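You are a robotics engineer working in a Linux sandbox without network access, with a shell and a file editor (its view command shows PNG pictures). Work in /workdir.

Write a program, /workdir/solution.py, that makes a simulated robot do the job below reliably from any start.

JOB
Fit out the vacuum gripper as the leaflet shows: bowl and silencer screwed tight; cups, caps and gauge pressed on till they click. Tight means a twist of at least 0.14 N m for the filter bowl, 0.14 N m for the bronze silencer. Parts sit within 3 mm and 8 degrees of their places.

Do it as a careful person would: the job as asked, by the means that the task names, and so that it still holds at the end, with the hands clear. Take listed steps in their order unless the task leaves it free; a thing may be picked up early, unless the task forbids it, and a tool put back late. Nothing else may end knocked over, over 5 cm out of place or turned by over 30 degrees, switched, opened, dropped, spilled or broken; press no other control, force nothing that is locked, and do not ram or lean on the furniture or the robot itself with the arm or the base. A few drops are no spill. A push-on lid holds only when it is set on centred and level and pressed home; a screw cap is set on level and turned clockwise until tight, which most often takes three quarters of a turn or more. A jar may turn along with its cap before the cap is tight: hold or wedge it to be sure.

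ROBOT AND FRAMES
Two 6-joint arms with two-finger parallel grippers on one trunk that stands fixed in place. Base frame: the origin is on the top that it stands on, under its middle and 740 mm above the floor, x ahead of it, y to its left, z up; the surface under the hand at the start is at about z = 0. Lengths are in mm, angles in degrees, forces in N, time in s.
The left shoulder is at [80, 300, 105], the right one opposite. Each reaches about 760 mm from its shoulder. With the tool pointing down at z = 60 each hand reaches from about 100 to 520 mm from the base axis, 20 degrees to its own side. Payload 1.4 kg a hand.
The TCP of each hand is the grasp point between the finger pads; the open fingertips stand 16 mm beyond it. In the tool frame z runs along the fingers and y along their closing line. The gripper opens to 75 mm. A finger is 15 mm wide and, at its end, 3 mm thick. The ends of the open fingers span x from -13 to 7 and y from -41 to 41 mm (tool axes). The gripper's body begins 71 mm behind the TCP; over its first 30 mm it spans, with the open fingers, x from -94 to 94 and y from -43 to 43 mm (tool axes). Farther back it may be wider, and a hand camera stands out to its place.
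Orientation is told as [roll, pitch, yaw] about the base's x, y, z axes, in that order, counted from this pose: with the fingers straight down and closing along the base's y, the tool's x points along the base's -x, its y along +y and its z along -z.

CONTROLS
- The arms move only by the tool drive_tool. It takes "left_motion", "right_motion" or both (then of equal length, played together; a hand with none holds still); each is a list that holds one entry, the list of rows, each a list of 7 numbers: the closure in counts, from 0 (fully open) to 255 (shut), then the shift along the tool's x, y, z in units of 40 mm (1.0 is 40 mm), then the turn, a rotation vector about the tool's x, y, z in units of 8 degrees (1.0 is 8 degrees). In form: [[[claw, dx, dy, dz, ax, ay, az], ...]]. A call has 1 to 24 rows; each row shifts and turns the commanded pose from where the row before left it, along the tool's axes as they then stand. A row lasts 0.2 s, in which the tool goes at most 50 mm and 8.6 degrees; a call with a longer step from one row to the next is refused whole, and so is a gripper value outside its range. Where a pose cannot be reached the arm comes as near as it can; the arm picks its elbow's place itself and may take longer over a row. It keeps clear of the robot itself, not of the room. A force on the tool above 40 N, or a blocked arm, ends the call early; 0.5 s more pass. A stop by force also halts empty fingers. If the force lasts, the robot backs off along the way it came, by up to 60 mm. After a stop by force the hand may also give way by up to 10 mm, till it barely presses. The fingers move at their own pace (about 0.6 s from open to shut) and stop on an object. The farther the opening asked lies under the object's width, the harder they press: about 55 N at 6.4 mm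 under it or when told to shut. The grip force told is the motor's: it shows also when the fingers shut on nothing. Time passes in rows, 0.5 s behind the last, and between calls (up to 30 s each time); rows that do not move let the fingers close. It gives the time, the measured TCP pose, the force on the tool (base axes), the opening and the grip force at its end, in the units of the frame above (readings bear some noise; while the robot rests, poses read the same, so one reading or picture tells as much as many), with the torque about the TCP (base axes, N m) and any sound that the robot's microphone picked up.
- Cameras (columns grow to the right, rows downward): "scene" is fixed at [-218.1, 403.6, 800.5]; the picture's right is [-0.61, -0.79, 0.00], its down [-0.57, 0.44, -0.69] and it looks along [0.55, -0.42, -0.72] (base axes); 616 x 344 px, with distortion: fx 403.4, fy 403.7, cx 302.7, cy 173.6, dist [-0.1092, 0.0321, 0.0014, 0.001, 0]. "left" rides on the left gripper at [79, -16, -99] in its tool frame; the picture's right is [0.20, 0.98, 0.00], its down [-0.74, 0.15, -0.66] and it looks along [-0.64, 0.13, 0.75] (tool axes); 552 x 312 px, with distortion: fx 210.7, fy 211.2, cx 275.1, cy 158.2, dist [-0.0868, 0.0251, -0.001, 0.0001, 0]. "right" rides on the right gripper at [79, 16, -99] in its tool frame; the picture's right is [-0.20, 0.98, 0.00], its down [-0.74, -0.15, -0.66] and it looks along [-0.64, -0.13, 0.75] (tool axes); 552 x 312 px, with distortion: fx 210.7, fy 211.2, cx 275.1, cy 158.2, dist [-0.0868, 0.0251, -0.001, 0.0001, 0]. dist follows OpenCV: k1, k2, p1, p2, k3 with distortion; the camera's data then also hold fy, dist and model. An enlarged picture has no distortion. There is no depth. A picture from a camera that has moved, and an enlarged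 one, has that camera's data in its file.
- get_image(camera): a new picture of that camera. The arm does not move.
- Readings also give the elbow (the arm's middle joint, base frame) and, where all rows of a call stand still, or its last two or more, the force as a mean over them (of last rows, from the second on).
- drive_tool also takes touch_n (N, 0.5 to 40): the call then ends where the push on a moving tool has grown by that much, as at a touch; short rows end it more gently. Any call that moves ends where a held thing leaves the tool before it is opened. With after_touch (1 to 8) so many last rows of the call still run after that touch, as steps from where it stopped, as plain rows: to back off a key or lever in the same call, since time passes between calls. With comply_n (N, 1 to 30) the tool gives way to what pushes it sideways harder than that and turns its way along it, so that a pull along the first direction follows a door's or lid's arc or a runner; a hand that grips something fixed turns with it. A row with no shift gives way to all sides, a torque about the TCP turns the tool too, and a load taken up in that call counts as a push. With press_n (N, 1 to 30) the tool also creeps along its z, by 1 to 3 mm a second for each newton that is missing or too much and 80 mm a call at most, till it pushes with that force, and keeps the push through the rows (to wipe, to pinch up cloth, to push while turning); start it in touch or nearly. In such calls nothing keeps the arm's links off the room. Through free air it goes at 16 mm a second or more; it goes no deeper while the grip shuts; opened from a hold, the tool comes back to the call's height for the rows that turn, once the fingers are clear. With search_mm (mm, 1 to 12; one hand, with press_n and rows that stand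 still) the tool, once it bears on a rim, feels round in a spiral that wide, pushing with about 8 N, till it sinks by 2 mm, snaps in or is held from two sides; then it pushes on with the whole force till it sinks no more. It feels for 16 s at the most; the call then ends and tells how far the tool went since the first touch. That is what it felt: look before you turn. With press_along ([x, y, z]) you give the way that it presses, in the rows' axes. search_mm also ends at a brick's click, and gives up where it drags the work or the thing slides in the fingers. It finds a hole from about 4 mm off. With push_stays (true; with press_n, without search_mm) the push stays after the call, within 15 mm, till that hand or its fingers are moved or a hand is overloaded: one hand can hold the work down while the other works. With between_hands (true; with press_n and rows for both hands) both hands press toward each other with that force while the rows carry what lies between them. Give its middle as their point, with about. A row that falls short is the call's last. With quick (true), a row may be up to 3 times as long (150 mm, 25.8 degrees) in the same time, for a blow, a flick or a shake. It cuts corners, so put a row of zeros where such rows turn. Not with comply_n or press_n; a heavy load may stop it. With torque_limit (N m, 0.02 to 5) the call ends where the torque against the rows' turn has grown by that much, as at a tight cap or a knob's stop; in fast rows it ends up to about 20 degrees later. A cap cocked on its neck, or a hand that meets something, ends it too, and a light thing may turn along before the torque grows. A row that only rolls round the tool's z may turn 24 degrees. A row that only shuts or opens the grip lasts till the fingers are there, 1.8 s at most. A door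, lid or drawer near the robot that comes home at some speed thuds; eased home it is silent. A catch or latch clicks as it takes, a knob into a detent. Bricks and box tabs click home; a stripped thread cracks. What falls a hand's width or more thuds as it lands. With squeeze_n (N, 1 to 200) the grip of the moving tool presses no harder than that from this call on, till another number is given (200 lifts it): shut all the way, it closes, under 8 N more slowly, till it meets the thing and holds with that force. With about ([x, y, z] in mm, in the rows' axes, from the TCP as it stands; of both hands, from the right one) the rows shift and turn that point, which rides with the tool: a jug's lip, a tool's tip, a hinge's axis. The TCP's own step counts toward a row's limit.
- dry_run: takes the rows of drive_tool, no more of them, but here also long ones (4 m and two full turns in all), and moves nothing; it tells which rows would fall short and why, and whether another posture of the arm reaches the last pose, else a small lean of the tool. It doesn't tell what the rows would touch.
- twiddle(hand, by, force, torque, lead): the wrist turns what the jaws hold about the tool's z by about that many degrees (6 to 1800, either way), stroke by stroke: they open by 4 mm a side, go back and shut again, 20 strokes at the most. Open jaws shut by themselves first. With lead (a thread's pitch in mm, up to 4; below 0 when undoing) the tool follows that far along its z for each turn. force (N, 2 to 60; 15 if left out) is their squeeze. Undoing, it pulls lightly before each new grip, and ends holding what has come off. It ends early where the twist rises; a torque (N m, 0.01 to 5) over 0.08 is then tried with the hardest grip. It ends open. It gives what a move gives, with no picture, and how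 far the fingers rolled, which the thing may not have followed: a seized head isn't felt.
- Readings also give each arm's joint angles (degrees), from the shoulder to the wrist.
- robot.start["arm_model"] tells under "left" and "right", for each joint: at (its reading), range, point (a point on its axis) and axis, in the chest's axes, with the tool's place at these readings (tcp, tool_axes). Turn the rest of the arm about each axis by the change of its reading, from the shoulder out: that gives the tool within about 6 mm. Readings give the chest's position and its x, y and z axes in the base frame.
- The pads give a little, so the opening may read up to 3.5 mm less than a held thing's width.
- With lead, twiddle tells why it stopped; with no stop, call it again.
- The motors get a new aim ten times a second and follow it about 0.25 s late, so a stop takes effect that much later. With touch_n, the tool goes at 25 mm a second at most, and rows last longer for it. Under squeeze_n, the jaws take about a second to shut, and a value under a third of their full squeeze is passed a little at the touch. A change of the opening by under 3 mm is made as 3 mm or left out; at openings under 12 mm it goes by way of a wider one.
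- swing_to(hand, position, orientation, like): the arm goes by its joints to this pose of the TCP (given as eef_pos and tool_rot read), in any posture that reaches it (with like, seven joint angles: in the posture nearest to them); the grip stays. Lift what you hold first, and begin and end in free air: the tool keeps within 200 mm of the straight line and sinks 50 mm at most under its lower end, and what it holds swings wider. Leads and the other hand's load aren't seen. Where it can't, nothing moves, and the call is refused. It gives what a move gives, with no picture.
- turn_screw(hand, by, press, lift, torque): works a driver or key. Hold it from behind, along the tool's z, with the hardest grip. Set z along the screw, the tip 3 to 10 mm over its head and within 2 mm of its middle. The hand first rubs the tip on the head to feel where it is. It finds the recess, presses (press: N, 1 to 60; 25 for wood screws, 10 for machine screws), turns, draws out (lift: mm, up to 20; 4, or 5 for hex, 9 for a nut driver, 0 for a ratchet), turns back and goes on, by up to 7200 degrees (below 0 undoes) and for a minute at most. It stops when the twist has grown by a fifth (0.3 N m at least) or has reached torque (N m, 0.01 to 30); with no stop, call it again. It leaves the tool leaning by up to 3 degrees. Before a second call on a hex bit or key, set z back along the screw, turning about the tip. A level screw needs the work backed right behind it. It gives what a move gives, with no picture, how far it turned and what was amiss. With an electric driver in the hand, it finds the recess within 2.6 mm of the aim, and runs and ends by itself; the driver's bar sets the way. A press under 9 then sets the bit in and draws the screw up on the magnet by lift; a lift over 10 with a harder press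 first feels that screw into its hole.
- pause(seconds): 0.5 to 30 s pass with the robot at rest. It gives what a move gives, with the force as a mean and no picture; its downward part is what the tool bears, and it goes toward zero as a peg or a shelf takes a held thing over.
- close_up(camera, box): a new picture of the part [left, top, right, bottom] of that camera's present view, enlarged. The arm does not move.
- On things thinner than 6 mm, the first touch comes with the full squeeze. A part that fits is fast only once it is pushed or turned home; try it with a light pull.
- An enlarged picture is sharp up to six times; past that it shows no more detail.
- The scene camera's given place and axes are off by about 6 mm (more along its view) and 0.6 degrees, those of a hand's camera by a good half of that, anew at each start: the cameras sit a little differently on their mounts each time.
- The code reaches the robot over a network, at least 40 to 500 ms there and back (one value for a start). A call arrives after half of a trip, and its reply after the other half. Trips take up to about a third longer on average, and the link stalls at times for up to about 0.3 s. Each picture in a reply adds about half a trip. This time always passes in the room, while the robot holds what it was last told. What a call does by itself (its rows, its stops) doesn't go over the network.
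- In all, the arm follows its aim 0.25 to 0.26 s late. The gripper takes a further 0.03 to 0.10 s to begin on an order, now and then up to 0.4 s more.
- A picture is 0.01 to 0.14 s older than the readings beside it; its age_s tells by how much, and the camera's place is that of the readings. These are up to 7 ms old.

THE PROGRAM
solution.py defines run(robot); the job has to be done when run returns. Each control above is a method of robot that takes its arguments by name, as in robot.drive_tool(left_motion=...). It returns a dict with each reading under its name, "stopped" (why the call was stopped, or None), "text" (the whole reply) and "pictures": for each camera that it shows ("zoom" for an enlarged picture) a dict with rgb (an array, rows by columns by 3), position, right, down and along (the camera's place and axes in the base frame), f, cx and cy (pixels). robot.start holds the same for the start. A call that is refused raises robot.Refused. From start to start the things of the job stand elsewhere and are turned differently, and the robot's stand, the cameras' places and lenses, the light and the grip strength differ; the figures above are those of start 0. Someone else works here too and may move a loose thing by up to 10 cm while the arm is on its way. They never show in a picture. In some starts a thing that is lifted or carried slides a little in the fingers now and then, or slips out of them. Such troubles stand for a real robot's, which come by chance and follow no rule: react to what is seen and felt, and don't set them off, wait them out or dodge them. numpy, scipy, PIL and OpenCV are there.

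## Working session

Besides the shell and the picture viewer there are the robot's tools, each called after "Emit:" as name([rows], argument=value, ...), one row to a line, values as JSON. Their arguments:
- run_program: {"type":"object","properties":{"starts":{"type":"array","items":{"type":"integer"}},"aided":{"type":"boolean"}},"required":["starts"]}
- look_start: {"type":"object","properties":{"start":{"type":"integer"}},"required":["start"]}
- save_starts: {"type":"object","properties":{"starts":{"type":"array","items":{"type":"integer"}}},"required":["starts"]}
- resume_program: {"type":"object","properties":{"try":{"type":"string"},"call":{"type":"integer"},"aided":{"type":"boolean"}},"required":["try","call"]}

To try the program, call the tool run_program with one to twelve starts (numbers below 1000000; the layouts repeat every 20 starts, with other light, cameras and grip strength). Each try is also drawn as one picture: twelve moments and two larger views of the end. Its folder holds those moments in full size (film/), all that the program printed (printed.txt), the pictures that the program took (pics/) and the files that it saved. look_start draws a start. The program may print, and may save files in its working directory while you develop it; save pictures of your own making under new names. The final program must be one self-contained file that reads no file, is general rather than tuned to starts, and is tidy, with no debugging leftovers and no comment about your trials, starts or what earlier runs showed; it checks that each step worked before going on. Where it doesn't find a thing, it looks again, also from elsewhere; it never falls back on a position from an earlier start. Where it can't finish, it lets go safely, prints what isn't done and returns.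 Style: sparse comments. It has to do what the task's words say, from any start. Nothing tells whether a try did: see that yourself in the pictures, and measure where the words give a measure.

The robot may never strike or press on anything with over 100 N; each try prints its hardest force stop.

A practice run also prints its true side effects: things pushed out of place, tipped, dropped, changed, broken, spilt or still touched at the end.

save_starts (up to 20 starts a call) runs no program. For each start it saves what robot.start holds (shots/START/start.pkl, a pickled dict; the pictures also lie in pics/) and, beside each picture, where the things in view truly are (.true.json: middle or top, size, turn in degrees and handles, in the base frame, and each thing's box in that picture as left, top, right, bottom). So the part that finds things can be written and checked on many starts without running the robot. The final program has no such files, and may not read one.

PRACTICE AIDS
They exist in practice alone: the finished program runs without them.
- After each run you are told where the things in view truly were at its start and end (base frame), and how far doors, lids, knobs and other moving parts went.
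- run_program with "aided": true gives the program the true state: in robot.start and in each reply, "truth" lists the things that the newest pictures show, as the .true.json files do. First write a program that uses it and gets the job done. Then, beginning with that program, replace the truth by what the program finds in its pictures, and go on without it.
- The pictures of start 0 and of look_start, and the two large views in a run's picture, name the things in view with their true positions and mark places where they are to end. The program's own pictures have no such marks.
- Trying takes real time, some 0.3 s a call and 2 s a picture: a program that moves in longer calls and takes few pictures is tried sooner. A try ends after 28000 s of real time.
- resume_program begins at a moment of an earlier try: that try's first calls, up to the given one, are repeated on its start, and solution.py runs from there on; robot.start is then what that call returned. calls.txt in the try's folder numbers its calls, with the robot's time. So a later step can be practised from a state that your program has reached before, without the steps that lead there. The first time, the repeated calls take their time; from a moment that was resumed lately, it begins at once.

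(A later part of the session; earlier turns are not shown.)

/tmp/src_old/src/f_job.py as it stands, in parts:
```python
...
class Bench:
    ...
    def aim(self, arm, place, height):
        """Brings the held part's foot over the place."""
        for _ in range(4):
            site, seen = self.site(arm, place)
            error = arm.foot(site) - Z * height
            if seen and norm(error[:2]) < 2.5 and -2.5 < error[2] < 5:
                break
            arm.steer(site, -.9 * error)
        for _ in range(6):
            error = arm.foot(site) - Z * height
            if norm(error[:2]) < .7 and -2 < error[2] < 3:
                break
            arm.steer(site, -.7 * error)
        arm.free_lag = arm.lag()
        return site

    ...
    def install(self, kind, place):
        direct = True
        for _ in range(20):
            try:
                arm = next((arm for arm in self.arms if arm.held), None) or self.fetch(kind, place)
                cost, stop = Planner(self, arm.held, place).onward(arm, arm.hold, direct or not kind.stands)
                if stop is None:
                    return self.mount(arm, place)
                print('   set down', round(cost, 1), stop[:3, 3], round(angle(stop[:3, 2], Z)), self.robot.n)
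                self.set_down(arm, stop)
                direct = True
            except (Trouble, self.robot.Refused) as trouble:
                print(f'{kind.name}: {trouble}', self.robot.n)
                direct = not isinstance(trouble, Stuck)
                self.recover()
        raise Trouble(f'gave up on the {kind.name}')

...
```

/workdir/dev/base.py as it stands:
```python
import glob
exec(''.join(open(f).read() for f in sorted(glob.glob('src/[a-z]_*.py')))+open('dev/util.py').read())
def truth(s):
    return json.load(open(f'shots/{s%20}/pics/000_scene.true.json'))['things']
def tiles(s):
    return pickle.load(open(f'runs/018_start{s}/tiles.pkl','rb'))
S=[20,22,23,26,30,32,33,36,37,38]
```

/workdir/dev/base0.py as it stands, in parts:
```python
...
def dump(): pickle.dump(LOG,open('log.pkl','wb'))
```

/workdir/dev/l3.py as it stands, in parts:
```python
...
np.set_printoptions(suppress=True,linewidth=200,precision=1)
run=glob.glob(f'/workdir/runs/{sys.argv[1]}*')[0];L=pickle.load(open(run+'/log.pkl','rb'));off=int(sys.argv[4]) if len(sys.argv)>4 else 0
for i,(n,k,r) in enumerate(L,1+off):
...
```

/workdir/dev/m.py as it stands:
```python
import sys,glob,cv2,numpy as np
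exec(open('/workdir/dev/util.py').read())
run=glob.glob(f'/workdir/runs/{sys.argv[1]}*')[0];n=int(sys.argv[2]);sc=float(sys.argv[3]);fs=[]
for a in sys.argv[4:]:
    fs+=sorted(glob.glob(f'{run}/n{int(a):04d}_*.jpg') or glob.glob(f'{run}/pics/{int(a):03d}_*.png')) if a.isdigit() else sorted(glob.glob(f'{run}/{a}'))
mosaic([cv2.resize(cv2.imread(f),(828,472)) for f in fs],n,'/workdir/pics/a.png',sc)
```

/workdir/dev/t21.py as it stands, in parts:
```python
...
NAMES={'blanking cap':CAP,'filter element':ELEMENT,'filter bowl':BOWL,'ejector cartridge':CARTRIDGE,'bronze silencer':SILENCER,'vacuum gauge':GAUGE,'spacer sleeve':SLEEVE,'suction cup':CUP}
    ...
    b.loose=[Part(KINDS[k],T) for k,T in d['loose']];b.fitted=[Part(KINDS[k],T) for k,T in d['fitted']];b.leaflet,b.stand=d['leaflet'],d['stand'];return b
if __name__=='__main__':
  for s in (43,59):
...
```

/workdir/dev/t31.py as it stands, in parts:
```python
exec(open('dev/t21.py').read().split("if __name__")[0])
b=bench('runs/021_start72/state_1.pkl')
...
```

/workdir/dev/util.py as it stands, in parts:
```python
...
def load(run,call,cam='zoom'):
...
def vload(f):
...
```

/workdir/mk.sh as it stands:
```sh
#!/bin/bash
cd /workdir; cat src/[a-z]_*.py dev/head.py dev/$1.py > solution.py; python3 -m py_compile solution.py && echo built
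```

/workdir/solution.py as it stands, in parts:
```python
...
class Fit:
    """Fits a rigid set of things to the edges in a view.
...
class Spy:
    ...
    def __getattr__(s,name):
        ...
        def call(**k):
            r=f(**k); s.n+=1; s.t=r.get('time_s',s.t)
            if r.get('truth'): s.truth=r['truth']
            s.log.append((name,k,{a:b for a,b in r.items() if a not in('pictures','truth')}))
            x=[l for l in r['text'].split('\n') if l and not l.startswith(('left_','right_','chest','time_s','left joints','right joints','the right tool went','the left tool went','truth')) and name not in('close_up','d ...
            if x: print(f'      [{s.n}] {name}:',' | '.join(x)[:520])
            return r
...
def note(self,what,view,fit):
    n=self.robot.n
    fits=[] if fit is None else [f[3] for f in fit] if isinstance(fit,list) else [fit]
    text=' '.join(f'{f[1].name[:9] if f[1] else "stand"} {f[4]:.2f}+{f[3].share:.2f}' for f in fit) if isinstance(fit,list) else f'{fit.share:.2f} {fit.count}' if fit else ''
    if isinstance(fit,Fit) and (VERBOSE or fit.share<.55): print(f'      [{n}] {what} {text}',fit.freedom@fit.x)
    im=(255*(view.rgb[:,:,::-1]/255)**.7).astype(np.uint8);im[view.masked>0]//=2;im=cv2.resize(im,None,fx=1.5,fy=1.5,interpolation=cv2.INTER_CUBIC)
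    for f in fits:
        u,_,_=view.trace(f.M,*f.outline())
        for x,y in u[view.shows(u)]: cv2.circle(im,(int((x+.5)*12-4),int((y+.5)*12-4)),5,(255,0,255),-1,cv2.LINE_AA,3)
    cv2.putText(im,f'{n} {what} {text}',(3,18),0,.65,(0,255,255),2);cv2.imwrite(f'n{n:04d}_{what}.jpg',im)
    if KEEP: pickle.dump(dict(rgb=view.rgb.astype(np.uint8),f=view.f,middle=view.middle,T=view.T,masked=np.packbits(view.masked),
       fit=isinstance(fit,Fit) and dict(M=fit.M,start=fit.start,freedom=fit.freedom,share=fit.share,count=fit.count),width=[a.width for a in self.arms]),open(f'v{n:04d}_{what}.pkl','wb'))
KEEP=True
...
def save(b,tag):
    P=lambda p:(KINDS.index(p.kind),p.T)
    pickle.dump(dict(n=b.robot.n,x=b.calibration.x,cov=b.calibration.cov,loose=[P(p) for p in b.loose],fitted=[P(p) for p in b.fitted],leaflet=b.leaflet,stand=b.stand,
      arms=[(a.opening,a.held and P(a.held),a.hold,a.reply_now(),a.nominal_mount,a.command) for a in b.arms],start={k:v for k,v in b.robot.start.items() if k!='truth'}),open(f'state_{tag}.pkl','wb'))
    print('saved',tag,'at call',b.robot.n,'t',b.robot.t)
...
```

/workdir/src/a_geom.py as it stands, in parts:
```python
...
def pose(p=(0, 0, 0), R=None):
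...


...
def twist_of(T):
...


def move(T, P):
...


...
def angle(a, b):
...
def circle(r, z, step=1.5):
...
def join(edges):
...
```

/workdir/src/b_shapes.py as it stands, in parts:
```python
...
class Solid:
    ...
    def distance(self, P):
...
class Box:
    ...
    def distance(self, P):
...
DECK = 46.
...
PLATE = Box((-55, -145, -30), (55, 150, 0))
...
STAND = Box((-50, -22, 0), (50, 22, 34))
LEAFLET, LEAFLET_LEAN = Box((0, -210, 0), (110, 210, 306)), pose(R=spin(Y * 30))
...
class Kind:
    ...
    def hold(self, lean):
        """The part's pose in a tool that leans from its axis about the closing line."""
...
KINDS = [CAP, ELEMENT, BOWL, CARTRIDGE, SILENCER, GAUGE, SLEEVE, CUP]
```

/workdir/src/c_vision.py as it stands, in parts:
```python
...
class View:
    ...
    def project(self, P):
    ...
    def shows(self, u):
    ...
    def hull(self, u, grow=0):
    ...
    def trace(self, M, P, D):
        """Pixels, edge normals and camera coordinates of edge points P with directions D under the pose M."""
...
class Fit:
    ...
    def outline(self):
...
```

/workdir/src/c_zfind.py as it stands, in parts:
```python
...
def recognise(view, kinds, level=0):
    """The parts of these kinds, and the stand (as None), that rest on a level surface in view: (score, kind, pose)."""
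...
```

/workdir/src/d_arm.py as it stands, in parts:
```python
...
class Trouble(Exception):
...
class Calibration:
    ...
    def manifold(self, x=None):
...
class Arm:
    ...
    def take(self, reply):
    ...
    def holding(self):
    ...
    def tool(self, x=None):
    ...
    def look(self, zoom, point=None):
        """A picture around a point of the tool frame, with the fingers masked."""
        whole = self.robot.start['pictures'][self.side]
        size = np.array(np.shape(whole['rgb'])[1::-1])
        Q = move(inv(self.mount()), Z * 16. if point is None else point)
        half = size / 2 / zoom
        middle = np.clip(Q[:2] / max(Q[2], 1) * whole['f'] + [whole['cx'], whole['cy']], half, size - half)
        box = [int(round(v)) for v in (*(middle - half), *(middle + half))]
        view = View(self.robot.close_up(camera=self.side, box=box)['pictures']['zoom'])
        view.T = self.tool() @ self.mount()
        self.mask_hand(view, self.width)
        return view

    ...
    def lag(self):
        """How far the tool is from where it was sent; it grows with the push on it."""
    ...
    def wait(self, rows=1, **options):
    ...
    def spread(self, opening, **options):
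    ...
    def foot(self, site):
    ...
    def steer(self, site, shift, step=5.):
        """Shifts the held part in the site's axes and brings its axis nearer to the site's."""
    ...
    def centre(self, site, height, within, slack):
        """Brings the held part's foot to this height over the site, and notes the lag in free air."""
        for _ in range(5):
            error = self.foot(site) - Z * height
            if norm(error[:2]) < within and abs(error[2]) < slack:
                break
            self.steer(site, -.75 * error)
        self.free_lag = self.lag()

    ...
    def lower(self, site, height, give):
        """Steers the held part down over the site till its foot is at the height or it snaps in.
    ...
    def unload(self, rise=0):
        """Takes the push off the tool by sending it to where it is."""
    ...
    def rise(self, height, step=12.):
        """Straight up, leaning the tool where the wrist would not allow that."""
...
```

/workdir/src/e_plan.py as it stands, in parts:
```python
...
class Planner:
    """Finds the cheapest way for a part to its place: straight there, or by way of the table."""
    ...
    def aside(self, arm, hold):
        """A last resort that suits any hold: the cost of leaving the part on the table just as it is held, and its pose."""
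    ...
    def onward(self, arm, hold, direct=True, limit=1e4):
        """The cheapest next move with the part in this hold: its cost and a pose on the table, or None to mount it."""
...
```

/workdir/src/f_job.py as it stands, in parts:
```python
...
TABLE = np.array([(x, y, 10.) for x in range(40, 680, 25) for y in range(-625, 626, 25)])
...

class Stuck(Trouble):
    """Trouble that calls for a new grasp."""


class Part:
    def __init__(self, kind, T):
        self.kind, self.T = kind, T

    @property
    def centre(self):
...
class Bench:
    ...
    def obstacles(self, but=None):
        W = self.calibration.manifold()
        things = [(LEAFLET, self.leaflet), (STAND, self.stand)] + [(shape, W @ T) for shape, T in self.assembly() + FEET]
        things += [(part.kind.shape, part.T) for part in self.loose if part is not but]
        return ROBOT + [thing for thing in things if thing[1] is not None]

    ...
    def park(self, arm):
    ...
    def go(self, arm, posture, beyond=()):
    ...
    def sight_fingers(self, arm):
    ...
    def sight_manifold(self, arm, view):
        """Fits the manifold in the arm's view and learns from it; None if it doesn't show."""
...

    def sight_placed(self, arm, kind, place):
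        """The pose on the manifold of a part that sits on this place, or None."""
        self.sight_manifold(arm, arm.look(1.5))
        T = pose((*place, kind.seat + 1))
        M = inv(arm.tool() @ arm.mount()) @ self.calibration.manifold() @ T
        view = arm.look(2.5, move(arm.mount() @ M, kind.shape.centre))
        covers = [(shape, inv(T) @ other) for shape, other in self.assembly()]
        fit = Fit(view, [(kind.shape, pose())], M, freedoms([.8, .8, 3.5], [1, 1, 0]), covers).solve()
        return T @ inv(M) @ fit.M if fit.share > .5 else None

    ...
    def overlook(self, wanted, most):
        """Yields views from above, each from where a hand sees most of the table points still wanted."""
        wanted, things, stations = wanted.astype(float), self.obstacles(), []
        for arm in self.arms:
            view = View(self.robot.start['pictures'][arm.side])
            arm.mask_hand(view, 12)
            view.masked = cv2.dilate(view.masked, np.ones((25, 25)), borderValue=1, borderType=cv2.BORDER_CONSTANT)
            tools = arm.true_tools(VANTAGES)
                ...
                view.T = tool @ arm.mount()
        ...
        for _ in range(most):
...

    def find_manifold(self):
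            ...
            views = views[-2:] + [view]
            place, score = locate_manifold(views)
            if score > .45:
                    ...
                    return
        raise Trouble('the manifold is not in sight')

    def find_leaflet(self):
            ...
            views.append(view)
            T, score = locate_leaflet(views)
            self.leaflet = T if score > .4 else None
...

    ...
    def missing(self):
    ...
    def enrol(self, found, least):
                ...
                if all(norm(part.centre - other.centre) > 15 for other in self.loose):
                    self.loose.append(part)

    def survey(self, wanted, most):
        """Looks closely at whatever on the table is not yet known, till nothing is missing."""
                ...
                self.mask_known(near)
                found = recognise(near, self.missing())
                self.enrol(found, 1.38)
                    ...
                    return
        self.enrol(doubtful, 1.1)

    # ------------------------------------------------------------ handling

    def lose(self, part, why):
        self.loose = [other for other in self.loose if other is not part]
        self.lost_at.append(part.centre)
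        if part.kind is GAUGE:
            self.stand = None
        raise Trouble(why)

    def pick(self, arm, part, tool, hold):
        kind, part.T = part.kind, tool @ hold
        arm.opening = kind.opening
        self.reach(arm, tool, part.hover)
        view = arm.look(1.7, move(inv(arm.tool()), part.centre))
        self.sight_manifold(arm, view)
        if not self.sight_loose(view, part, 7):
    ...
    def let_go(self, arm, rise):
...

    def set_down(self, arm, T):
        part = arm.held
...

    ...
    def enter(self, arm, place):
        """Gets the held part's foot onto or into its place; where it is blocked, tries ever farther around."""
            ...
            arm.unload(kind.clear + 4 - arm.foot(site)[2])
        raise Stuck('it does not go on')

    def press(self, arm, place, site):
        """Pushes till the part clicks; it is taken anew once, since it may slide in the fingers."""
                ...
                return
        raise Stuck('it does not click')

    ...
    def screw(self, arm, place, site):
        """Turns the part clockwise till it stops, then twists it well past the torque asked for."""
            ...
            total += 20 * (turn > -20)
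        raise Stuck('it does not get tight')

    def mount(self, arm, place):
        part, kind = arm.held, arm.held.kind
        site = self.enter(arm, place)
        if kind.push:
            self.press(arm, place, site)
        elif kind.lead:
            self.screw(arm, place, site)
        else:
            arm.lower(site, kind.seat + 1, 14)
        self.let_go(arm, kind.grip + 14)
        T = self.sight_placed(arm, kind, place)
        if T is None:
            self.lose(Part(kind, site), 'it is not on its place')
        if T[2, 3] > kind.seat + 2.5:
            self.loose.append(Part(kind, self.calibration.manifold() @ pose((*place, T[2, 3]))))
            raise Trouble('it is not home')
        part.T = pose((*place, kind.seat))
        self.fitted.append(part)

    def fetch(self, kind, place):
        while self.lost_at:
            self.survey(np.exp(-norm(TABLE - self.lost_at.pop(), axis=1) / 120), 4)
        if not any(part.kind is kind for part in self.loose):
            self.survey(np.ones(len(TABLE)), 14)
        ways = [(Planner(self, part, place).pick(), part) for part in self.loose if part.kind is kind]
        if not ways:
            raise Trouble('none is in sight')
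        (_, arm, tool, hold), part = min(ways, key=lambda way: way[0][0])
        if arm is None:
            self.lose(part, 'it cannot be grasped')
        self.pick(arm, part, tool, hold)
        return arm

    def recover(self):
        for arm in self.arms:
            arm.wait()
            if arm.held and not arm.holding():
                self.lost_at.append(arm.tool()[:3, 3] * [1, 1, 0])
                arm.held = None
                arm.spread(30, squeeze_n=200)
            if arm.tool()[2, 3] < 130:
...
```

```bash
cd /workdir; python3 - <<'E'
import re
def sub(f,a,b,n=1):
    s=open('src/'+f).read()
    assert s.count(a)>=1,(f,a)
    assert n is None or s.count(a)==n,(f,a,s.count(a))
    open('src/'+f,'w').write(s.replace(a,b))
f='f_job.py'
sub('d_arm.py','''        for _ in range(5):
            error = self.foot(site) - Z * height''','''        for _ in range(6):
            error = self.foot(site) - Z * height''')
sub('d_arm.py','self.steer(site, -.75 * error)','self.steer(site, -.7 * error)')
sub(f,'''        self.enrol(doubtful, 1.1)
''','''        self.enrol(doubtful, 1.1)

    def search_deck(self):
        """Looks for missing parts that have fallen onto the manifold."""
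        deck = self.calibration.manifold()
        for arm, view in self.overlook(np.exp(-norm(TABLE - deck[:3, 3], axis=1) / 80), 3):
            self.sight_manifold(arm, view)
            deck = self.calibration.manifold()
            for y in (-100, 0, 100):
                near = arm.look(2.5, move(inv(arm.tool()) @ deck, Y * y))
                for part in self.fitted:
                    near.masked |= near.hull(near.project(move(deck @ part.T, part.kind.points)), 2)
                found = recognise(near, [kind for kind in self.missing() if kind], DECK)
                self.enrol([f for f in found if PLATE.distance(move(inv(deck) @ f[2], f[1].shape.centre) * [1, 1, 0]) <= 0], 1.3)
                if not any(self.missing()):
                    return
''')
s=open('src/'+f).read()
s=s[:s.index('    def mount(self')]+'''    def mount(self, arm, place):
        part, kind = arm.held, arm.held.kind
        site, felt = self.enter(arm, place), True
        if kind.push:
            self.press(arm, place, site)
        elif kind.lead:
            self.screw(arm, place, site)
        else:
            arm.lower(site, kind.seat + 1, 14)
            felt = arm.holding() and arm.foot(site)[2] < kind.seat + 4
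        self.let_go(arm, kind.grip + 14)
        height = self.sight_placed(arm, kind, place)
        if height is None:
            arm.rise(15)
            height = self.sight_placed(arm, kind, place)
        if height is None and not felt:
            self.lose(Part(kind, site), 'it is not on its place')
        if height is not None and height > kind.seat + 2.2:
            self.loose.append(Part(kind, self.calibration.manifold() @ pose((*place, height))))
            raise Trouble('it is not home')
        part.T = pose((*place, kind.seat))
        self.fitted.append(part)

    def fetch(self, kind, place):
        def known():
            return [part for part in self.loose if part.kind is kind]

        while self.lost_at:
            self.survey(np.exp(-norm(TABLE - self.lost_at.pop(), axis=1) / 120), 4)
            if any(self.missing()):
                self.search_deck()
        if not known():
            self.survey(np.ones(len(TABLE)), 14)
        if not known():
            self.lost_at.append(self.calibration.manifold()[:3, 3])
            raise Missing('none is in sight')
        (_, arm, tool, hold), part = min(((Planner(self, part, place).pick(), part) for part in known()), key=lambda way: way[0][0])
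        if arm is None:
            self.lose(part, 'it cannot be grasped')
        self.pick(arm, part, tool, hold)
        return arm

    def install(self, kind, place):
        """Takes a part of this kind to its place, by way of the table where the grasp has to change."""
        for _ in range(6):
            arm = next((arm for arm in self.arms if arm.held), None) or self.fetch(kind, place)
            stop = Planner(self, arm.held, place).onward(arm, arm.hold, not (arm.held.stuck and kind.stands))[1]
            if stop is None:
                return self.mount(arm, place)
            self.set_down(arm, stop)
        raise Trouble('it finds no way to its place')

    # ------------------------------------------------------------ the whole job

    def recover(self):
        """Lifts the hands clear; one that is empty, or whose part stays where it is, lets go."""
        for arm in self.arms:
            arm.wait()
            if arm.held and not arm.holding():
                self.lost_at.append(arm.tool()[:3, 3] * [1, 1, 0])
                arm.held = None
                arm.spread(30, squeeze_n=200)
            low = arm.tool()[2, 3]
            if low < 130:
                arm.unload()
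                arm.rise(45, 8)
                if arm.held and arm.tool()[2, 3] < low + 10:
                    self.lost_at.append(arm.tool()[:3, 3] * [1, 1, 0])
                    self.let_go(arm, 45)

    def persist(self, name, step, *arguments):
        """Repeats a step till it works."""
        patience = 30
        for arm in self.arms:
            arm.refused = []
        while patience > 0:
            try:
                return step(*arguments)
            except (Trouble, self.robot.Refused, np.linalg.LinAlgError, cv2.error) as trouble:
                print(f'{name}: {trouble}')
                patience -= 10 if isinstance(trouble, Missing) else 1
                self.recover()
        raise Trouble(f'Gave up on the {name}.')

    def undone(self):
        done = [(part.kind, tuple(part.T[:2, 3])) for part in self.fitted]
        return [(kind, place) for kind in KINDS for place in kind.places if (kind, place) not in done]

    def prepare(self):
        for arm in self.arms:
            self.sight_fingers(arm)
        self.persist('manifold', self.find_manifold)
        for arm in self.arms:
            self.persist('calibration', self.learn_arm, arm)
        self.persist('leaflet', self.find_leaflet)
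        self.persist('survey', self.survey, np.ones(len(TABLE)), 14)

    def work(self):
        for kind, place in self.undone():
            self.persist(kind.name, self.install, kind, np.array(place))

    def retire(self):
        """Puts down what a hand still holds and parks both arms."""
        for arm in self.arms:
            if arm.held:
                self.set_down(arm, Planner(self, arm.held, (0, 0)).aside(arm, arm.hold)[1])
        for arm in self.arms:
            if not self.park(arm):
                arm.rise(60)


def run(robot):
    bench = Bench(robot)
    for steps in ([bench.prepare, bench.work], [lambda: bench.persist('parking', bench.retire)]):
        try:
            for step in steps:
                step()
        except (Trouble, robot.Refused) as trouble:
            print(trouble)
    undone = [kind.name for kind, _ in bench.undone()]
    print('Not fitted: ' + ', '.join(undone) if undone else 'All parts are fitted.')
'''
open('src/'+f,'w').write(s)
sub(f,'''class Stuck(Trouble):
    """Trouble that calls for a new grasp."""


class Part:
    def __init__(self, kind, T):
        self.kind, self.T = kind, T
''','''class Missing(Trouble):
    """A whole search has found nothing."""


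class Part:
    """A part and its pose; `stuck` tells that it needs a new grasp."""

    def __init__(self, kind, T):
        self.kind, self.T, self.stuck = kind, T, False
''')
for why in ('it does not go on','it does not click','it does not get tight'):
    sub(f,f"        raise Stuck('{why}')",f"        arm.held.stuck = True\n        raise Trouble('{why}')")
sub(f,"        self.loose.append(part)\n        self.let_go(arm, part.hover)","        part.stuck = False\n        self.loose.append(part)\n        self.let_go(arm, part.hover)")
sub(f,"raise Trouble('the manifold is not in sight')","raise Missing('it is not in sight')")
sub(f,'"""The pose on the manifold of a part that sits on this place, or None."""','"""How high over the manifold a part sits on this place, or None."""')
sub(f,"return T @ inv(M) @ fit.M if fit.share > .5 else None","return (T @ inv(M) @ fit.M)[2, 3] if fit.share > .5 else None")
E
cat > dev/head.py <<'E'
import pickle, time, traceback, os, glob, sys
np.set_printoptions(suppress=True,linewidth=200,precision=1)
VERBOSE=False;KEEP=True;SPY=None
class Spy:
    def __init__(s,r): s.r=r; s.start=r.start; s.Refused=r.Refused; s.log=[]; s.n=0; s.truth=r.start.get('truth'); s.t=0; s.last=''
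    def __getattr__(s,name):
        f=getattr(s.r,name)
        def call(**k):
            r=f(**k); s.n+=1; s.t=r.get('time_s',s.t)
            if r.get('truth'): s.truth=r['truth']
            s.log.append((name,k,{a:b for a,b in r.items() if a not in('pictures','truth')}))
            x=[l for l in r['text'].split('\n') if l and not l.startswith(('left_','right_','chest','time_s','left joints','right joints','the right tool went','the left tool went','truth'))and l!=s.last and name not in('close_up',) and l!='every row is in reach']
            for l in x:
                if l.startswith('stops so far'): s.last=l
            if x: print(f'      [{s.n}] {name}:',' | '.join(x)[:400])
            return r
        return call
def note(what,view,fits,text,fit=None):
    n=SPY.n
    im=(255*(view.rgb[:,:,::-1]/255)**.7).astype(np.uint8);im[view.masked>0]//=2;im=cv2.resize(im,None,fx=1.5,fy=1.5,interpolation=cv2.INTER_CUBIC)
    for f in fits:
        u,_,_=view.trace(f.M,*f.outline())
        for x,y in u[view.shows(u)]: cv2.circle(im,(int((x+.5)*12-4),int((y+.5)*12-4)),5,(255,0,255),-1,cv2.LINE_AA,3)
    cv2.putText(im,f'{n} {what} {text}',(3,18),0,.65,(0,255,255),2);cv2.imwrite(f'n{n:04d}_{what}.jpg',im)
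    if KEEP: pickle.dump(dict(rgb=view.rgb.astype(np.uint8),f=view.f,middle=view.middle,T=view.T,masked=np.packbits(view.masked),
       fit=fit and dict(M=fit.M,start=fit.start,freedom=fit.freedom,share=fit.share,count=fit.count)),open(f'v{n:04d}_{what}.pkl','wb'))
def after(owner,name):
    def deco(g):
        f=owner[name] if isinstance(owner,dict) else getattr(owner,name)
        def w(*a,**k):
            r=f(*a,**k);g(r,sys._getframe(1).f_code.co_name,*a,**k);return r
        owner.__setitem__(name,w) if isinstance(owner,dict) else setattr(owner,name,w)
    return deco
def before(owner,name):
    def deco(g):
        f=getattr(owner,name)
        def w(*a,**k):
            g(*a,**k);return f(*a,**k)
        setattr(owner,name,w)
    return deco
def state(arm,site,tag=''):
    now=inv(site)@arm.tool()@arm.hold;print('   ',tag,'foot',now[:3,3],'lean',np.degrees(now[:2,2]),'F',arm.force,'tq',arm.torque*100,'lag',arm.lag(),'w',arm.width,'#',SPY.n)
@after(Fit,'solve')
def _(fit,who,*a,**k):
    what=who.replace('sight_','');text=f'{fit.share:.2f} {fit.count}'
    if VERBOSE or fit.share<.55: print(f'      [{SPY.n}] {what} {text}',fit.freedom@fit.x)
    if what=='held': print(f'    held {text}',fit.freedom@fit.x,'#',SPY.n)
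    note(what,fit.view,[fit],text,fit)
@after(globals(),'recognise')
def _(found,who,view,kinds,level=0):
    note('near',view,[Fit(view,[(k.shape if k else STAND,pose())],inv(view.T)@T,np.zeros((6,1))) for s,k,T in found],' '.join(f'{k.name[:9] if k else "stand"} {s:.2f}' for s,k,T in found))
@after(globals(),'blobs')
def _(r,who,view,*a):
    if who=='survey': note('wide',view,[],'')
@after(globals(),'locate_manifold')
def _(r,*a): print('manifold',r)
@after(globals(),'locate_leaflet')
def _(r,*a): print('leaflet',twist_of(r[0]@inv(LEAFLET_LEAN)),r[1])
@after(Arm,'lower')
def _(r,who,arm,site,*a): state(arm,site,f'{who} {r}')
@after(Bench,'ease')
def _(r,who,b,arm,site): state(arm,site,f'eased {r}')
@after(Arm,'turn')
def _(r,who,arm,site,deg,*a,**k):
    if who=='screw': state(arm,site,f'turn {deg} {r} twist {-arm.torque@arm.tool()[:3,2]:.2f}')
@after(Bench,'sight_placed')
def _(r,who,b,arm,kind,place): print('   result',None if r is None else round(r-kind.seat,1))
@before(Bench,'pick')
def _(b,arm,part,tool,hold): print(part.kind.name,'plan',arm.side,'tilt',round(angle(tool[:3,2],-Z)),'lean',round(np.degrees(np.arctan2(-hold[0,2],-hold[2,2]))),'at',part.centre,'#',SPY.n)
@before(Bench,'set_down')
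def _(b,arm,T): print('   set down',T[:3,3],round(angle(T[:3,2],Z)),'#',SPY.n)
@before(Bench,'recover')
def _(b): print('   TROUBLE #',SPY.n)
@before(Bench,'survey')
def _(b,w,most): print('   survey',most,[k and k.name for k in b.missing()],'#',SPY.n)
@before(Bench,'search_deck')
def _(b): print('   search deck #',SPY.n)
@after(Bench,'install')
def _(r,who,b,*a): save(b,str(len(b.fitted)))
@after(Bench,'prepare')
def _(r,who,b): print('missing',[k and k.name for k in b.missing()]);save(b,'0')
def save(b,tag):
    P=lambda p:(KINDS.index(p.kind),p.T)
    pickle.dump(dict(n=b.robot.n,x=b.calibration.x,cov=b.calibration.cov,loose=[P(p) for p in b.loose],fitted=[P(p) for p in b.fitted],leaflet=b.leaflet,stand=b.stand,
      arms=[(a.opening,a.held and P(a.held),a.hold,a.reply_now(),a.nominal_mount,a.command) for a in b.arms],start={k:v for k,v in b.robot.start.items() if k!='truth'}),open(f'state_{tag}.pkl','wb'))
    print('saved',tag,'at call',b.robot.n,'t',b.robot.t)
Arm.reply_now=lambda a:{k:v for k,v in a.reply.items() if k not in('pictures','truth')}
def restore(robot,path):
    d=pickle.load(open('/workdir/runs/'+path,'rb'));robot.start=d['start'];robot.n=d['n'];b=Bench(robot);b.calibration.x,b.calibration.cov=d['x'],d['cov']
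    P=lambda p:Part(KINDS[p[0]],p[1])
    b.loose=[P(p) for p in d['loose']];b.fitted=[P(p) for p in d['fitted']];b.leaflet,b.stand=d.get('leaflet'),d.get('stand')
    for a,(o,h,H,r,m,*c) in zip(b.arms,d['arms']): a.opening,a.held,a.hold=o,h and P(h),H;a.take(r);a.command=a.read if len(c)==0 else c[0]
    return b
whole=run
def run(robot):
    global SPY
    SPY=robot=Spy(robot);out=sys.stdout;sys.stdout=open('log.txt','w',buffering=1);t0=time.process_time();end='done'
    try: main(robot)
    except Exception as e: traceback.print_exc(file=sys.stdout);end=repr(e)
    sys.stdout.close();sys.stdout=out
    print(end,open('log.txt').read().splitlines()[-1][:200],'calls',robot.n,'t',robot.t,'cpu',round(time.process_time()-t0))
    pickle.dump(robot.log,open('log.pkl','wb'))
E
cat > dev/x12.py <<'E'
main=whole
E
cat > dev/t37.py <<'E'
# plan every part of every layout from the truth
exec(open('dev/t21.py').read().split("if __name__")[0])
print(json.dumps(truth(12)[:6],indent=0)[:1500].replace('\n',' '))
print([t['name'] for t in truth(12)])
E
python3 dev/t37.py; ./mk.sh x12
```

```text
[ { "name": "spacer sleeve", "centre": [ 514.0, -161.0, 13.0 ], "size": [ 19.0, 19.0, 25.0 ], "yaw": -135.0, "tilt": 0, "foot_top_z": [ 0.0, 25.0 ], "box": [ 314, 101, 319, 109 ] }, { "name": "spacer sleeve", "centre": [ 260.0, 10.0, 13.0 ], "size": [ 19.0, 19.0, 25.0 ], "yaw": 177.0, "tilt": 0, "foot_top_z": [ 0.0, 25.0 ], "box": [ 294, 186, 300, 193 ] }, { "name": "spacer sleeve", "centre": [ 344.0, 252.0, 13.0 ], "size": [ 19.0, 19.0, 25.0 ], "yaw": -127.0, "tilt": 0, "foot_top_z": [ 0.0, 25.0 ], "box": [ 215, 188, 222, 196 ] }, { "name": "spacer sleeve", "centre": [ 320.0, 114.0, 13.0 ], "size": [ 19.0, 19.0, 25.0 ], "yaw": 25.0, "tilt": 0, "foot_top_z": [ 0.0, 25.0 ], "box": [ 257, 180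, 264, 187 ] }, { "name": "filter element", "centre": [ 441.0, -502.0, 13.0 ], "size": [ 24.0, 24.0, 26.0 ], "yaw": 174.0, "tilt": 0, "foot_top_z": [ 0.0, 26.0 ], "box": [ 411, 86, 419, 95 ] }, { "name": "ejector cartridge", "centre": [ 231.0, -39.0, 22.0 ], "size": [ 17.0, 17.0, 43.0 ], "yaw": -153.0, "tilt": 0, "foot_top_z": [ 0.0, 43.0 ], "box": [ 311, 188, 317, 195 ] } ]
['spacer sleeve', 'spacer sleeve', 'spacer sleeve', 'spacer sleeve', 'filter element', 'ejector cartridge', 'suction cup', 'suction cup', 'suction cup', 'suction cup', 'blanking cap', 'filter bowl', 'bronze silencer', 'vacuum gauge', 'parts stand', 'gripper leaflet']
built
```

```bash
cd /workdir; cat > dev/t37.py <<'E'
exec(open('dev/t21.py').read().split("if __name__")[0])
for f in sys.argv[1:]:
    b=bench(f);out=[];t0=time.time()
    for kind in KINDS:
        for place in kind.places:
            ways=[(Planner(b,p,np.array(place)).pick(),p) for p in b.loose if p.kind is kind]
            if not ways: out.append(kind.name[:3]+':missing');continue
            (c,arm,tool,hold),p=min(ways,key=lambda w:w[0][0])
            if arm is None: out.append(f'{kind.name}:NONE{p.centre}');continue
            stop=Planner(b,p,np.array(place)).onward(arm,hold)[1]
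            out.append(f"{kind.name[-3:]}:{c:.0f}{arm.side[0]}{np.degrees(np.arctan2(-hold[0,2],-hold[2,2])):.0f}{'*' if stop is not None else ''}")
            b.loose.remove(p);b.fitted.append(Part(kind,pose((*place,kind.seat))))
    print(f[5:16],' '.join(out),round(time.time()-t0),flush=True)
E
(python3 dev/t37.py runs/021_start7[0-3]/state_0.pkl runs/021_start6[0-4]/state_0.pkl > /tmp/a.txt &  python3 dev/t37.py runs/021_start6[5-9]/state_0.pkl runs/020*/state_0.pkl > /tmp/b.txt; wait); cat /tmp/a.txt /tmp/b.txt
```

```text
021_start70 cap:14l7 cap:13r7 ent:17l21 owl:27r7* dge:26l14 cer:44r-42* uge:14r7 eve:11l7 eve:13l7 eve:12l7 eve:14l14 cup:9l7 cup:11l14 cup:9l-0 cup:16l21 18
021_start71 cap:16l14 cap:20r21 ent:22l21 owl:32r-0* dge:28r14 cer:62r60* uge:15r7 eve:13l7 eve:15l14 eve:13l14 eve:19l7 cup:11l7 cup:14l14 cup:13l14 cup:missing 16
021_start72 cap:13r7 cap:31r-14 ent:13r14 owl:32r14 dge:20r7 cer:66r66* uge:13r-0 eve:14r14 eve:14r14 eve:14r14 eve:23l28 cup:11r14 cup:11r7 cup:15l21 cup:28l21* 24
021_start73 cap:14r7 cap:19r21 ent:15r14 owl:37r14* dge:21r7 cer:48r66* uge:13r7 eve:16r14 eve:14r14 eve:14l14 eve:23r28 cup:14r14 cup:16r21 cup:12l14 cup:20l28 21
021_start60 cap:11r-0 cap:12r7 ent:11r7 owl:17r7 dge:18r-0 cer:40r66* uge:12r-0 eve:11r7 eve:13r7 eve:14r14 eve:25l28 cup:9r7 cup:9r7 cup:10r7 cup:20l28 26
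021_start62 cap:16r14 cap:14r7 ent:11l7 owl:33r14* dge:33r14 cer:88r108* uge:14r7 eve:15l14 eve:18r21 eve:18l21 sleeve:NONE[ 338.69 -345.03    9.47] cup:12l14 cup:19r28 cup:12l14 cup:17l21 23
021_start64 cap:17r-0 cap:19r21 ent:13r14 owl:28r14 dge:21r7 cer:74r-90* uge:13r-0 eve:13r14 eve:14r14 eve:17l14 eve:17r21 cup:11r14 cup:10r7 cup:15l21 cup:20r21 24
021_start65 cap:15r14 cap:17r14 ent:21l21 owl:35r7* dge:20r7 cer:41r60* uge:14r-0 eve:15l14 eve:14r14 eve:13l14 eve:17r14 cup:12l14 cup:19l28 cup:12l14 cup:15l21 27
021_start66 cap:13r7 cap:12r7 ent:14r14 owl:40r7* dge:20r7 cer:80r-90* uge:14r7 eve:15r14 eve:15r14 eve:14l14 eve:22l28 cup:12r14 cup:11r14 cup:12l14 cup:33l28 24
021_start67 cap:14r-0 cap:13r-0 ent:18r21 owl:34r-0* dge:21r7 cer:76r90* uge:15r14 eve:14l14 eve:16r-0 eve:14l14 eve:20l21 cup:12l14 cup:17l21 cup:11l14 cup:19l21 22
021_start68 cap:13r7 cap:16r7 ent:15r14 owl:39r21 dge:21r-0 cer:79r-96* uge:16r14 eve:15r14 eve:17r21 eve:16l14 eve:19r21 cup:12r14 cup:12r14 cup:15l21 cup:43l-28* 19
021_start69 cap:14r7 cap:13r7 ent:16r21 owl:32r-0* dge:20r-0 cer:76r90* uge:14r7 eve:14l14 eve:13r7 eve:12l7 eve:12r7 cup:11l14 cup:14r21 cup:11l7 cup:17r21 22
020_start41 cap:16r14 cap:16r7 filter element:NONE[653.77 155.03  11.97] owl:28r7* dge:21r7 cer:54l-54* uge:14r7 eve:11l7 eve:13l14 eve:12l7 sleeve:NONE[ 389.11 -237.71    9.47] cup:9l7 cup:11l14 cup:9l7 cup:12l-0 24
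020_start43 cap:19r21 cap:17r14 ent:47l-42* owl:23l-0 dge:26r14 cer:86r90* uge:14r7 eve:13l7 eve:16l14 eve:12l7 eve:18l21 cup:11l14 cup:15l21 cup:19l-0 cup:36l14 20
020_start59 cap:15r14 cap:23l-0 ent:17r21 owl:33r14* dge:20r7 cer:44r66* uge:16r-0 eve:14l14 eve:15r14 eve:14l14 eve:18r7 cup:11l14 cup:13r14 cup:12l14 cup:19r21 24
```

```bash
cd /workdir; cat > dev/t38.py <<'E'
exec(open('dev/t21.py').read().split("if __name__")[0])
for f in sorted(glob.glob(f'runs/{sys.argv[1]}*/state_0.pkl')):
    s=int(f.split('start')[1].split('/')[0]);b=bench(f);tr=[t for t in truth(s) if t['name'] in NAMES];out=[]
    for p in b.loose:
        d=[norm(p.centre[:2]-t['centre'][:2]) if NAMES[t['name']] is p.kind else 999 for t in tr]
        if min(d)>30: out.append(f'FALSE {p.kind.name} {p.centre} near '+min(truth(s),key=lambda t:norm(p.centre[:2]-t['centre'][:2]))['name'])
        else:
            t=tr.pop(int(np.argmin(d)))
            if abs(angle(p.T[:3,2],Z)-t['tilt'])>10 or min(d)>15: out.append(f"OFF {p.kind.name} {min(d):.0f} tilt {angle(p.T[:3,2],Z):.0f}/{t['tilt']}")
    st=[t for t in truth(s) if t['name']=='parts stand'][0]
    print(s,pickle.load(open(f,'rb'))['n'],out,[('MISSED',t['name'],t['centre']) for t in tr],'stand',None if b.stand is None else round(norm(b.stand[:2,3]-st['centre'][:2])))
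E
python3 dev/t38.py 021
```

```text
60 74 ['OFF cap 20 tilt 0/0', 'OFF filter bowl 22 tilt 0/0', 'OFF gauge 24 tilt 0/0', 'OFF cup 16 tilt 0/0', 'OFF cartridge 21 tilt 0/0', 'OFF cap 18 tilt 0/0', 'FALSE sleeve [181.27 286.86  12.75] near spacer sleeve', 'FALSE filter element [ 345.07 -575.22   13.  ] near filter element', 'OFF silencer 29 tilt 90/90'] [('MISSED', 'filter element', [373.0, -561.0, 13.0])] stand 25
62 132 ['OFF cup 20 tilt 0/0', 'OFF sleeve 22 tilt 0/0', 'FALSE sleeve [ 338.69 -345.03    9.47] near vacuum gauge', 'OFF filter bowl 29 tilt 0/0', 'OFF silencer 20 tilt 90/90', 'OFF sleeve 19 tilt 0/0', 'OFF cartridge 21 tilt 0/0', 'OFF gauge 25 tilt 0/0'] [('MISSED', 'spacer sleeve', [269.0, 292.0, 13.0])] stand 23
64 114 ['FALSE cap [ 545.68 -526.54    9.02] near vacuum gauge', 'OFF silencer 15 tilt 90/90', 'OFF gauge 19 tilt 0/0', 'OFF cup 16 tilt 0/0'] [] stand 18
65 78 ['OFF gauge 15 tilt 0/0', 'OFF cartridge 15 tilt 0/0', 'OFF cap 19 tilt 0/0', 'OFF cup 17 tilt 0/0'] [] stand 14
66 101 [] [] stand 15
67 69 ['OFF gauge 20 tilt 0/0', 'OFF cartridge 20 tilt 0/0', 'OFF filter element 16 tilt 0/0', 'OFF sleeve 16 tilt 0/0', 'OFF silencer 19 tilt 90/90'] [] stand 42
68 123 [] [] stand 10
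69 84 ['OFF cup 21 tilt 0/0'] [] stand 8
70 127 ['OFF sleeve 22 tilt 0/0', 'OFF sleeve 21 tilt 0/0', 'OFF cup 16 tilt 0/0', 'OFF cup 17 tilt 0/0', 'OFF sleeve 16 tilt 0/0', 'OFF cup 17 tilt 0/0', 'OFF sleeve 18 tilt 0/0'] [] stand 11
71 159 [] [('MISSED', 'suction cup', [267.0, 246.0, 18.0])] stand 10
72 118 ['FALSE cap [ 144.21 -346.34    9.02] near blanking cap'] [] stand 7
73 119 ['OFF cup 20 tilt 0/0', 'OFF sleeve 17 tilt 0/0', 'OFF sleeve 24 tilt 0/0', 'OFF sleeve 28 tilt 0/0', 'FALSE cap [ 574.49 -329.72    9.02] near blanking cap', 'FALSE filter element [ 358.34 -558.47   13.  ] near filter element', 'FALSE silencer [ 468.16 -398.93   15.7 ] near bronze silencer', 'OFF filter bowl 29 tilt 0/0', 'OFF gauge 25 tilt 0/0', 'FALSE cup [ 279.59 -232.1    18.07] near parts stand', 'OFF cup 23 tilt 0/0', 'OFF cartridge 25 tilt 0/0'] [('MISSED', 'filter element', [333.0, -575.0, 13.0]), ('MISSED', 'blanking cap', [555.0, -357.0, 9.0]), ('MISSED', 'bronze silencer', [446.0, -420.0, 16.0])] stand 22
```

```bash
cd /workdir; ls runs/021_start62/n0[01]*near* | head -60 | xargs -n1 basename | tr '\n' ' '; echo; python3 - <<'E'
import glob,pickle
exec(open('dev/t21.py').read().split("if __name__")[0])
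for s,spot in((62,(338,-345,10)),(71,(267,246,18))):
  for f in sorted(glob.glob(f'runs/021_start{s}/v0*_near.pkl')+glob.glob(f'runs/021_start{s}/v0*_wide.pkl')):
    if int(f.split('/v')[1][:4])>170: break
    v=vload(f);u=v.project(np.array([spot]))
    if (u>0).all() and (u<v.size).all(): print(s,f[-14:],u,v.shows(u))
E
cat > dev/x14.py <<'E'
def main(robot):
    b=restore(robot,'021_start67/state_12.pkl');b.work();b.retire()
E
./mk.sh x14
```

```text
n0040_near.jpg n0041_near.jpg n0042_near.jpg n0043_near.jpg n0044_near.jpg n0051_near.jpg n0052_near.jpg n0056_near.jpg n0057_near.jpg n0058_near.jpg n0066_near.jpg n0067_near.jpg n0071_near.jpg n0072_near.jpg n0073_near.jpg n0074_near.jpg n0075_near.jpg n0076_near.jpg n0077_near.jpg n0084_near.jpg n0085_near.jpg n0089_near.jpg n0090_near.jpg n0091_near.jpg n0092_near.jpg n0099_near.jpg n0100_near.jpg n0111_near.jpg n0115_near.jpg n0116_near.jpg n0117_near.jpg n0118_near.jpg n0119_near.jpg n0126_near.jpg 
62 v0039_wide.pkl [[517.81   1.68]] [False]
62 v0050_wide.pkl [[334.41 177.42]] [ True]
62 v0052_near.pkl [[524.19 300.51]] [ True]
62 v0055_wide.pkl [[430.3   96.85]] [False]
62 v0057_near.pkl [[306.03  97.1 ]] [False]
62 v0070_wide.pkl [[492.14 104.07]] [False]
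62 v0088_wide.pkl [[252.72 181.22]] [False]
62 v0090_near.pkl [[363.7  311.48]] [False]
62 v0091_near.pkl [[411.69 226.37]] [False]
62 v0106_wide.pkl [[323.44 213.76]] [False]
62 v0114_wide.pkl [[316.71 195.96]] [False]
62 v0118_near.pkl [[440.45 262.88]] [False]
71 v0037_wide.pkl [[202.7  244.76]] [False]
71 v0045_wide.pkl [[13.07 36.77]] [ True]
71 v0071_wide.pkl [[374.26 166.25]] [ True]
71 v0088_wide.pkl [[284.04 170.6 ]] [False]
71 v0090_near.pkl [[334.38 279.48]] [False]
71 v0092_near.pkl [[507.37 250.79]] [False]
71 v0104_wide.pkl [[194.51 273.83]] [False]
71 v0112_wide.pkl [[142.54 139.66]] [ True]
71 v0114_near.pkl [[137.66   8.4 ]] [ True]
71 v0116_near.pkl [[547.82  78.24]] [ True]
71 v0122_wide.pkl [[323.63 308.33]] [False]
71 v0141_wide.pkl [[197.52 212.46]] [False]
71 v0152_near.pkl [[417.43 306.97]] [False]
71 v0153_near.pkl [[309.8  157.53]] [False]
built
```

Emit:
resume_program(try="021_start67", call=742)

```text
start 67: the program ran to its end; ended at 1266 s after 205 calls; force stops 0; side effects: none; picture: runs/025_start67/film.png
truly, at the start (base frame, mm): spacer sleeve middle [288.0, -116.0, 13.0], turned 127.0 degrees; spacer sleeve middle [491.0, 145.0, 13.0], turned 138.0 degrees; spacer sleeve middle [200.0, 4.0, 13.0], turned -5.0 degrees; spacer sleeve middle [515.0, 28.0, 13.0], turned -67.0 degrees; filter element middle [511.0, -58.0, 13.0], turned -18.0 degrees; ejector cartridge middle [487.0, -249.0, 22.0], turned -62.0 degrees; suction cup middle [464.0, 216.0, 18.0], turned 6.0 degrees; suction cup middle [290.0, 279.0, 18.0], turned 12.0 degrees; suction cup middle [191.0, 75.0, 18.0], turned 103.0 degrees; suction cup middle [336.0, 184.0, 18.0], turned 47.0 degrees; blanking cap middle [201.0, -247.0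, 9.0], turned 151.0 degrees; blanking cap middle [196.0, -83.0, 9.0], turned -137.0 degrees; filter bowl middle [349.0, -190.0, 22.0], turned -127.0 degrees; bronze silencer middle [437.0, -351.0, 16.0], turned -3.0 degrees; vacuum gauge middle [518.0, -173.0, 38.0], turned -65.0 degrees; parts stand middle [508.0, -151.0, 17.0], turned -65.0 degrees
truly, at the end (base frame, mm): spacer sleeve middle [414.0, -55.0, 63.0], turned 147.0 degrees; spacer sleeve middle [356.0, 55.0, 63.0], turned 127.0 degrees; spacer sleeve middle [413.0, 55.0, 63.0], turned 26.0 degrees; spacer sleeve middle [356.0, -55.0, 63.0], turned -74.0 degrees; filter element middle [385.0, 118.0, 69.0], turned 0.0 degrees; suction cup middle [356.0, 55.0, 93.0], turned 4.0 degrees; suction cup middle [414.0, -55.0, 93.0], turned -31.0 degrees; suction cup middle [414.0, 55.0, 93.0], turned 121.0 degrees; suction cup middle [356.0, -55.0, 93.0], turned 67.0 degrees; blanking cap middle [356.0, 0.0, 59.0], turned -131.0 degrees; blanking cap middle [414.0, 0.0, 59.0], turned -48.0 degrees; filter bowl middle [385.0, 118.0, 68.0], turned 92.0 degrees; bronze silencer middle [413.0, -115.0, 69.0], turned -102.0 degrees; vacuum gauge middle [355.0, -115.0, 61.0], turned -85.0 degrees
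done saved 15 at call 945 t 1256.8 calls 947 t 1265.5 cpu 63
```

```bash
cd /workdir; cut -c1-200 runs/025_start67/log.txt; python3 dev/m.py 021_start62 2 .8 50 51 52 56; cp pics/a.png pics/b.png;  python3 dev/m.py 021_start71 2 .8 71 112 141 153
```

```text
cup plan left tilt 21 lean 21 at [297.1 270.9  18.1] # 742
    held 0.77 166 [ 0.8  0.3 -0.  -0.  -0.  -0. ] # 750
    held 0.85 180 [-0.2  0.   0.   0.1  0.1  0. ] # 753
    enter False foot [ 0.3 -0.1 40.3] lean [-0.4  0.2] F [ 1.  -0.7  3.1] tq [ 6.  2. -1.] lag [-0.4  1.2  6.7] w 25.7 # 764
    held 0.92 220 [-0.4  0.8 -2.8  1.6 -2.2  0.6] # 767
    held 0.88 207 [-0.3  0.5  0.4  1.  -0.3  0.4] # 773
    eased True foot [ 0.5  1.1 30.8] lean [-1.1 -0.6] F [ 3.3 -2.   0.7] tq [ 4.  2. -1.] lag [ 1.2  1.3 -2.9] w 32.8 # 773
      [784] drive_tool: heard: snap
    press True foot [-0.2 -0.1 26.4] lean [-0.4  0.5] F [-7.5  8.7 15.4] tq [-39. -20.  -3.] lag [ 1.7  1.9 63.9] w 32.2 # 784
   result -0.1
saved 13 at call 789 t 1063.2
cup plan left tilt 14 lean 14 at [468.7 201.1  17.1] # 789
    held 0.83 159 [ 0.6  0.  -0.4 -0.5  0.3 -0.1] # 799
    held 0.91 178 [-1.1 -0.3  0.9 -0.  -0.2 -0. ] # 802
    enter True foot [ 0.   1.1 35.5] lean [-0.  -0.1] F [ 0.8 -0.2  0.8] tq [5. 0. 0.] lag [0.6 2.2 0.1] w 32.8 # 814
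      [821] drive_tool: heard: snap
    press True foot [ 0.5  0.8 28.2] lean [-1.   0.4] F [-0.9  0.2 16. ] tq [21.  7.  3.] lag [ 0.7  3.1 34.4] w 32.2 # 821
   result -0.7
saved 14 at call 826 t 1110.3
cup plan left tilt 21 lean 21 at [340.3 174.7  18.1] # 826
    held 0.82 178 [ 1.3  1.2  0.1  1.6 -0.5  0.6] # 835
    held 0.79 176 [-1.   0.4  0.6  1.   0.1  0.4] # 838
    enter False foot [ 1.  -1.1 41.1] lean [-0.3  0.5] F [-1.7  2.3  2.1] tq [ 3. -8.  3.] lag [1.4 0.2 9.7] w 32.6 # 846
      [854] held 0.28 73 [-2.9 -0.4  0.5  2.4  5.1  0.6]
    held 0.28 73 [-2.9 -0.4  0.5  2.4  5.1  0.6] # 854
      [856] held 0.31 83 [-1.  -0.1 -0.3  2.7  4.   0.8]
    held 0.31 83 [-1.  -0.1 -0.3  2.7  4.   0.8] # 856
    eased False foot [ 0.1 -1.3 33.9] lean [-0.1  0.3] F [-0.5 -1.9  2.5] tq [-2.  2.  0.] lag [ 0.  -7.9  6.8] w 34.6 # 856
      [858] held 0.29 75 [-3.1 -0.5  0.6  2.3  5.2  0.6]
    held 0.29 75 [-3.1 -0.5  0.6  2.3  5.2  0.6] # 858
    enter False foot [ 1.2 -1.8 38.8] lean [-0.4  0.3] F [-0.9  1.7  0.1] tq [ 3. -2.  0.] lag [ 2.9 -0.6  9.7] w 34.4 # 873
      [881] held 0.35 86 [ 0.5 -0.7 -0.9  1.4  2.6  0.4]
    held 0.35 86 [ 0.5 -0.7 -0.9  1.4  2.6  0.4] # 881
      [883] held 0.37 99 [-1.9 -1.   0.2  1.4  4.5  0.3]
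    held 0.37 99 [-1.9 -1.   0.2  1.4  4.5  0.3] # 883
    eased False foot [ 0.  -2.7 34.9] lean [-0.   0.7] F [ 0.9 -1.4  5.8] tq [-5. -6. -2.] lag [  9.1 -11.4  22.4] w 34.4 # 883
      [885] held 0.39 89 [-2.3  3.2 -1.3  0.7 -0.7  0.3]
    held 0.39 89 [-2.3  3.2 -1.3  0.7 -0.7  0.3] # 885
    enter False foot [ 1.  -1.6 39.7] lean [-0.4  0.5] F [-0.6  1.3  0.5] tq [7. 1. 0.] lag [ 1.4 -0.1  9.4] w 32.8 # 902
      [910] held 0.54 132 [ 0.7  1.1  2.   1.6 10.5 -0.1]
    held 0.54 132 [ 0.7  1.1  2.   1.6 10.5 -0.1] # 910
    held 0.71 173 [-1.8  0.  -0.   1.2  7.8 -0. ] # 912
    eased False foot [ 2.3 -2.4 39.7] lean [ 13.3 -10.2] F [-1.   1.8  7.2] tq [ 0.  4. -1.] lag [ 10.  -11.1  29.9] w 32.8 # 912
    held 0.78 190 [ 1.   0.1 -0.8  0.   2.1 -0.2] # 914
    enter True foot [-0.5 -0.9 35.9] lean [-0.   0.2] F [-0.8  1.6 -0.2] tq [-3. -2.  4.] lag [-0.6 -0.4  1.8] w 32.8 # 931
      [940] drive_tool: heard: snap
    press True foot [ 0.8 -0.3 28. ] lean [-0.6  0.7] F [-10.5  10.6  17.2] tq [-59. -35.   3.] lag [ 1.2 -0.8 52.2] w 32.2 # 940
   result 0.5
saved 15 at call 945 t 1256.8
```

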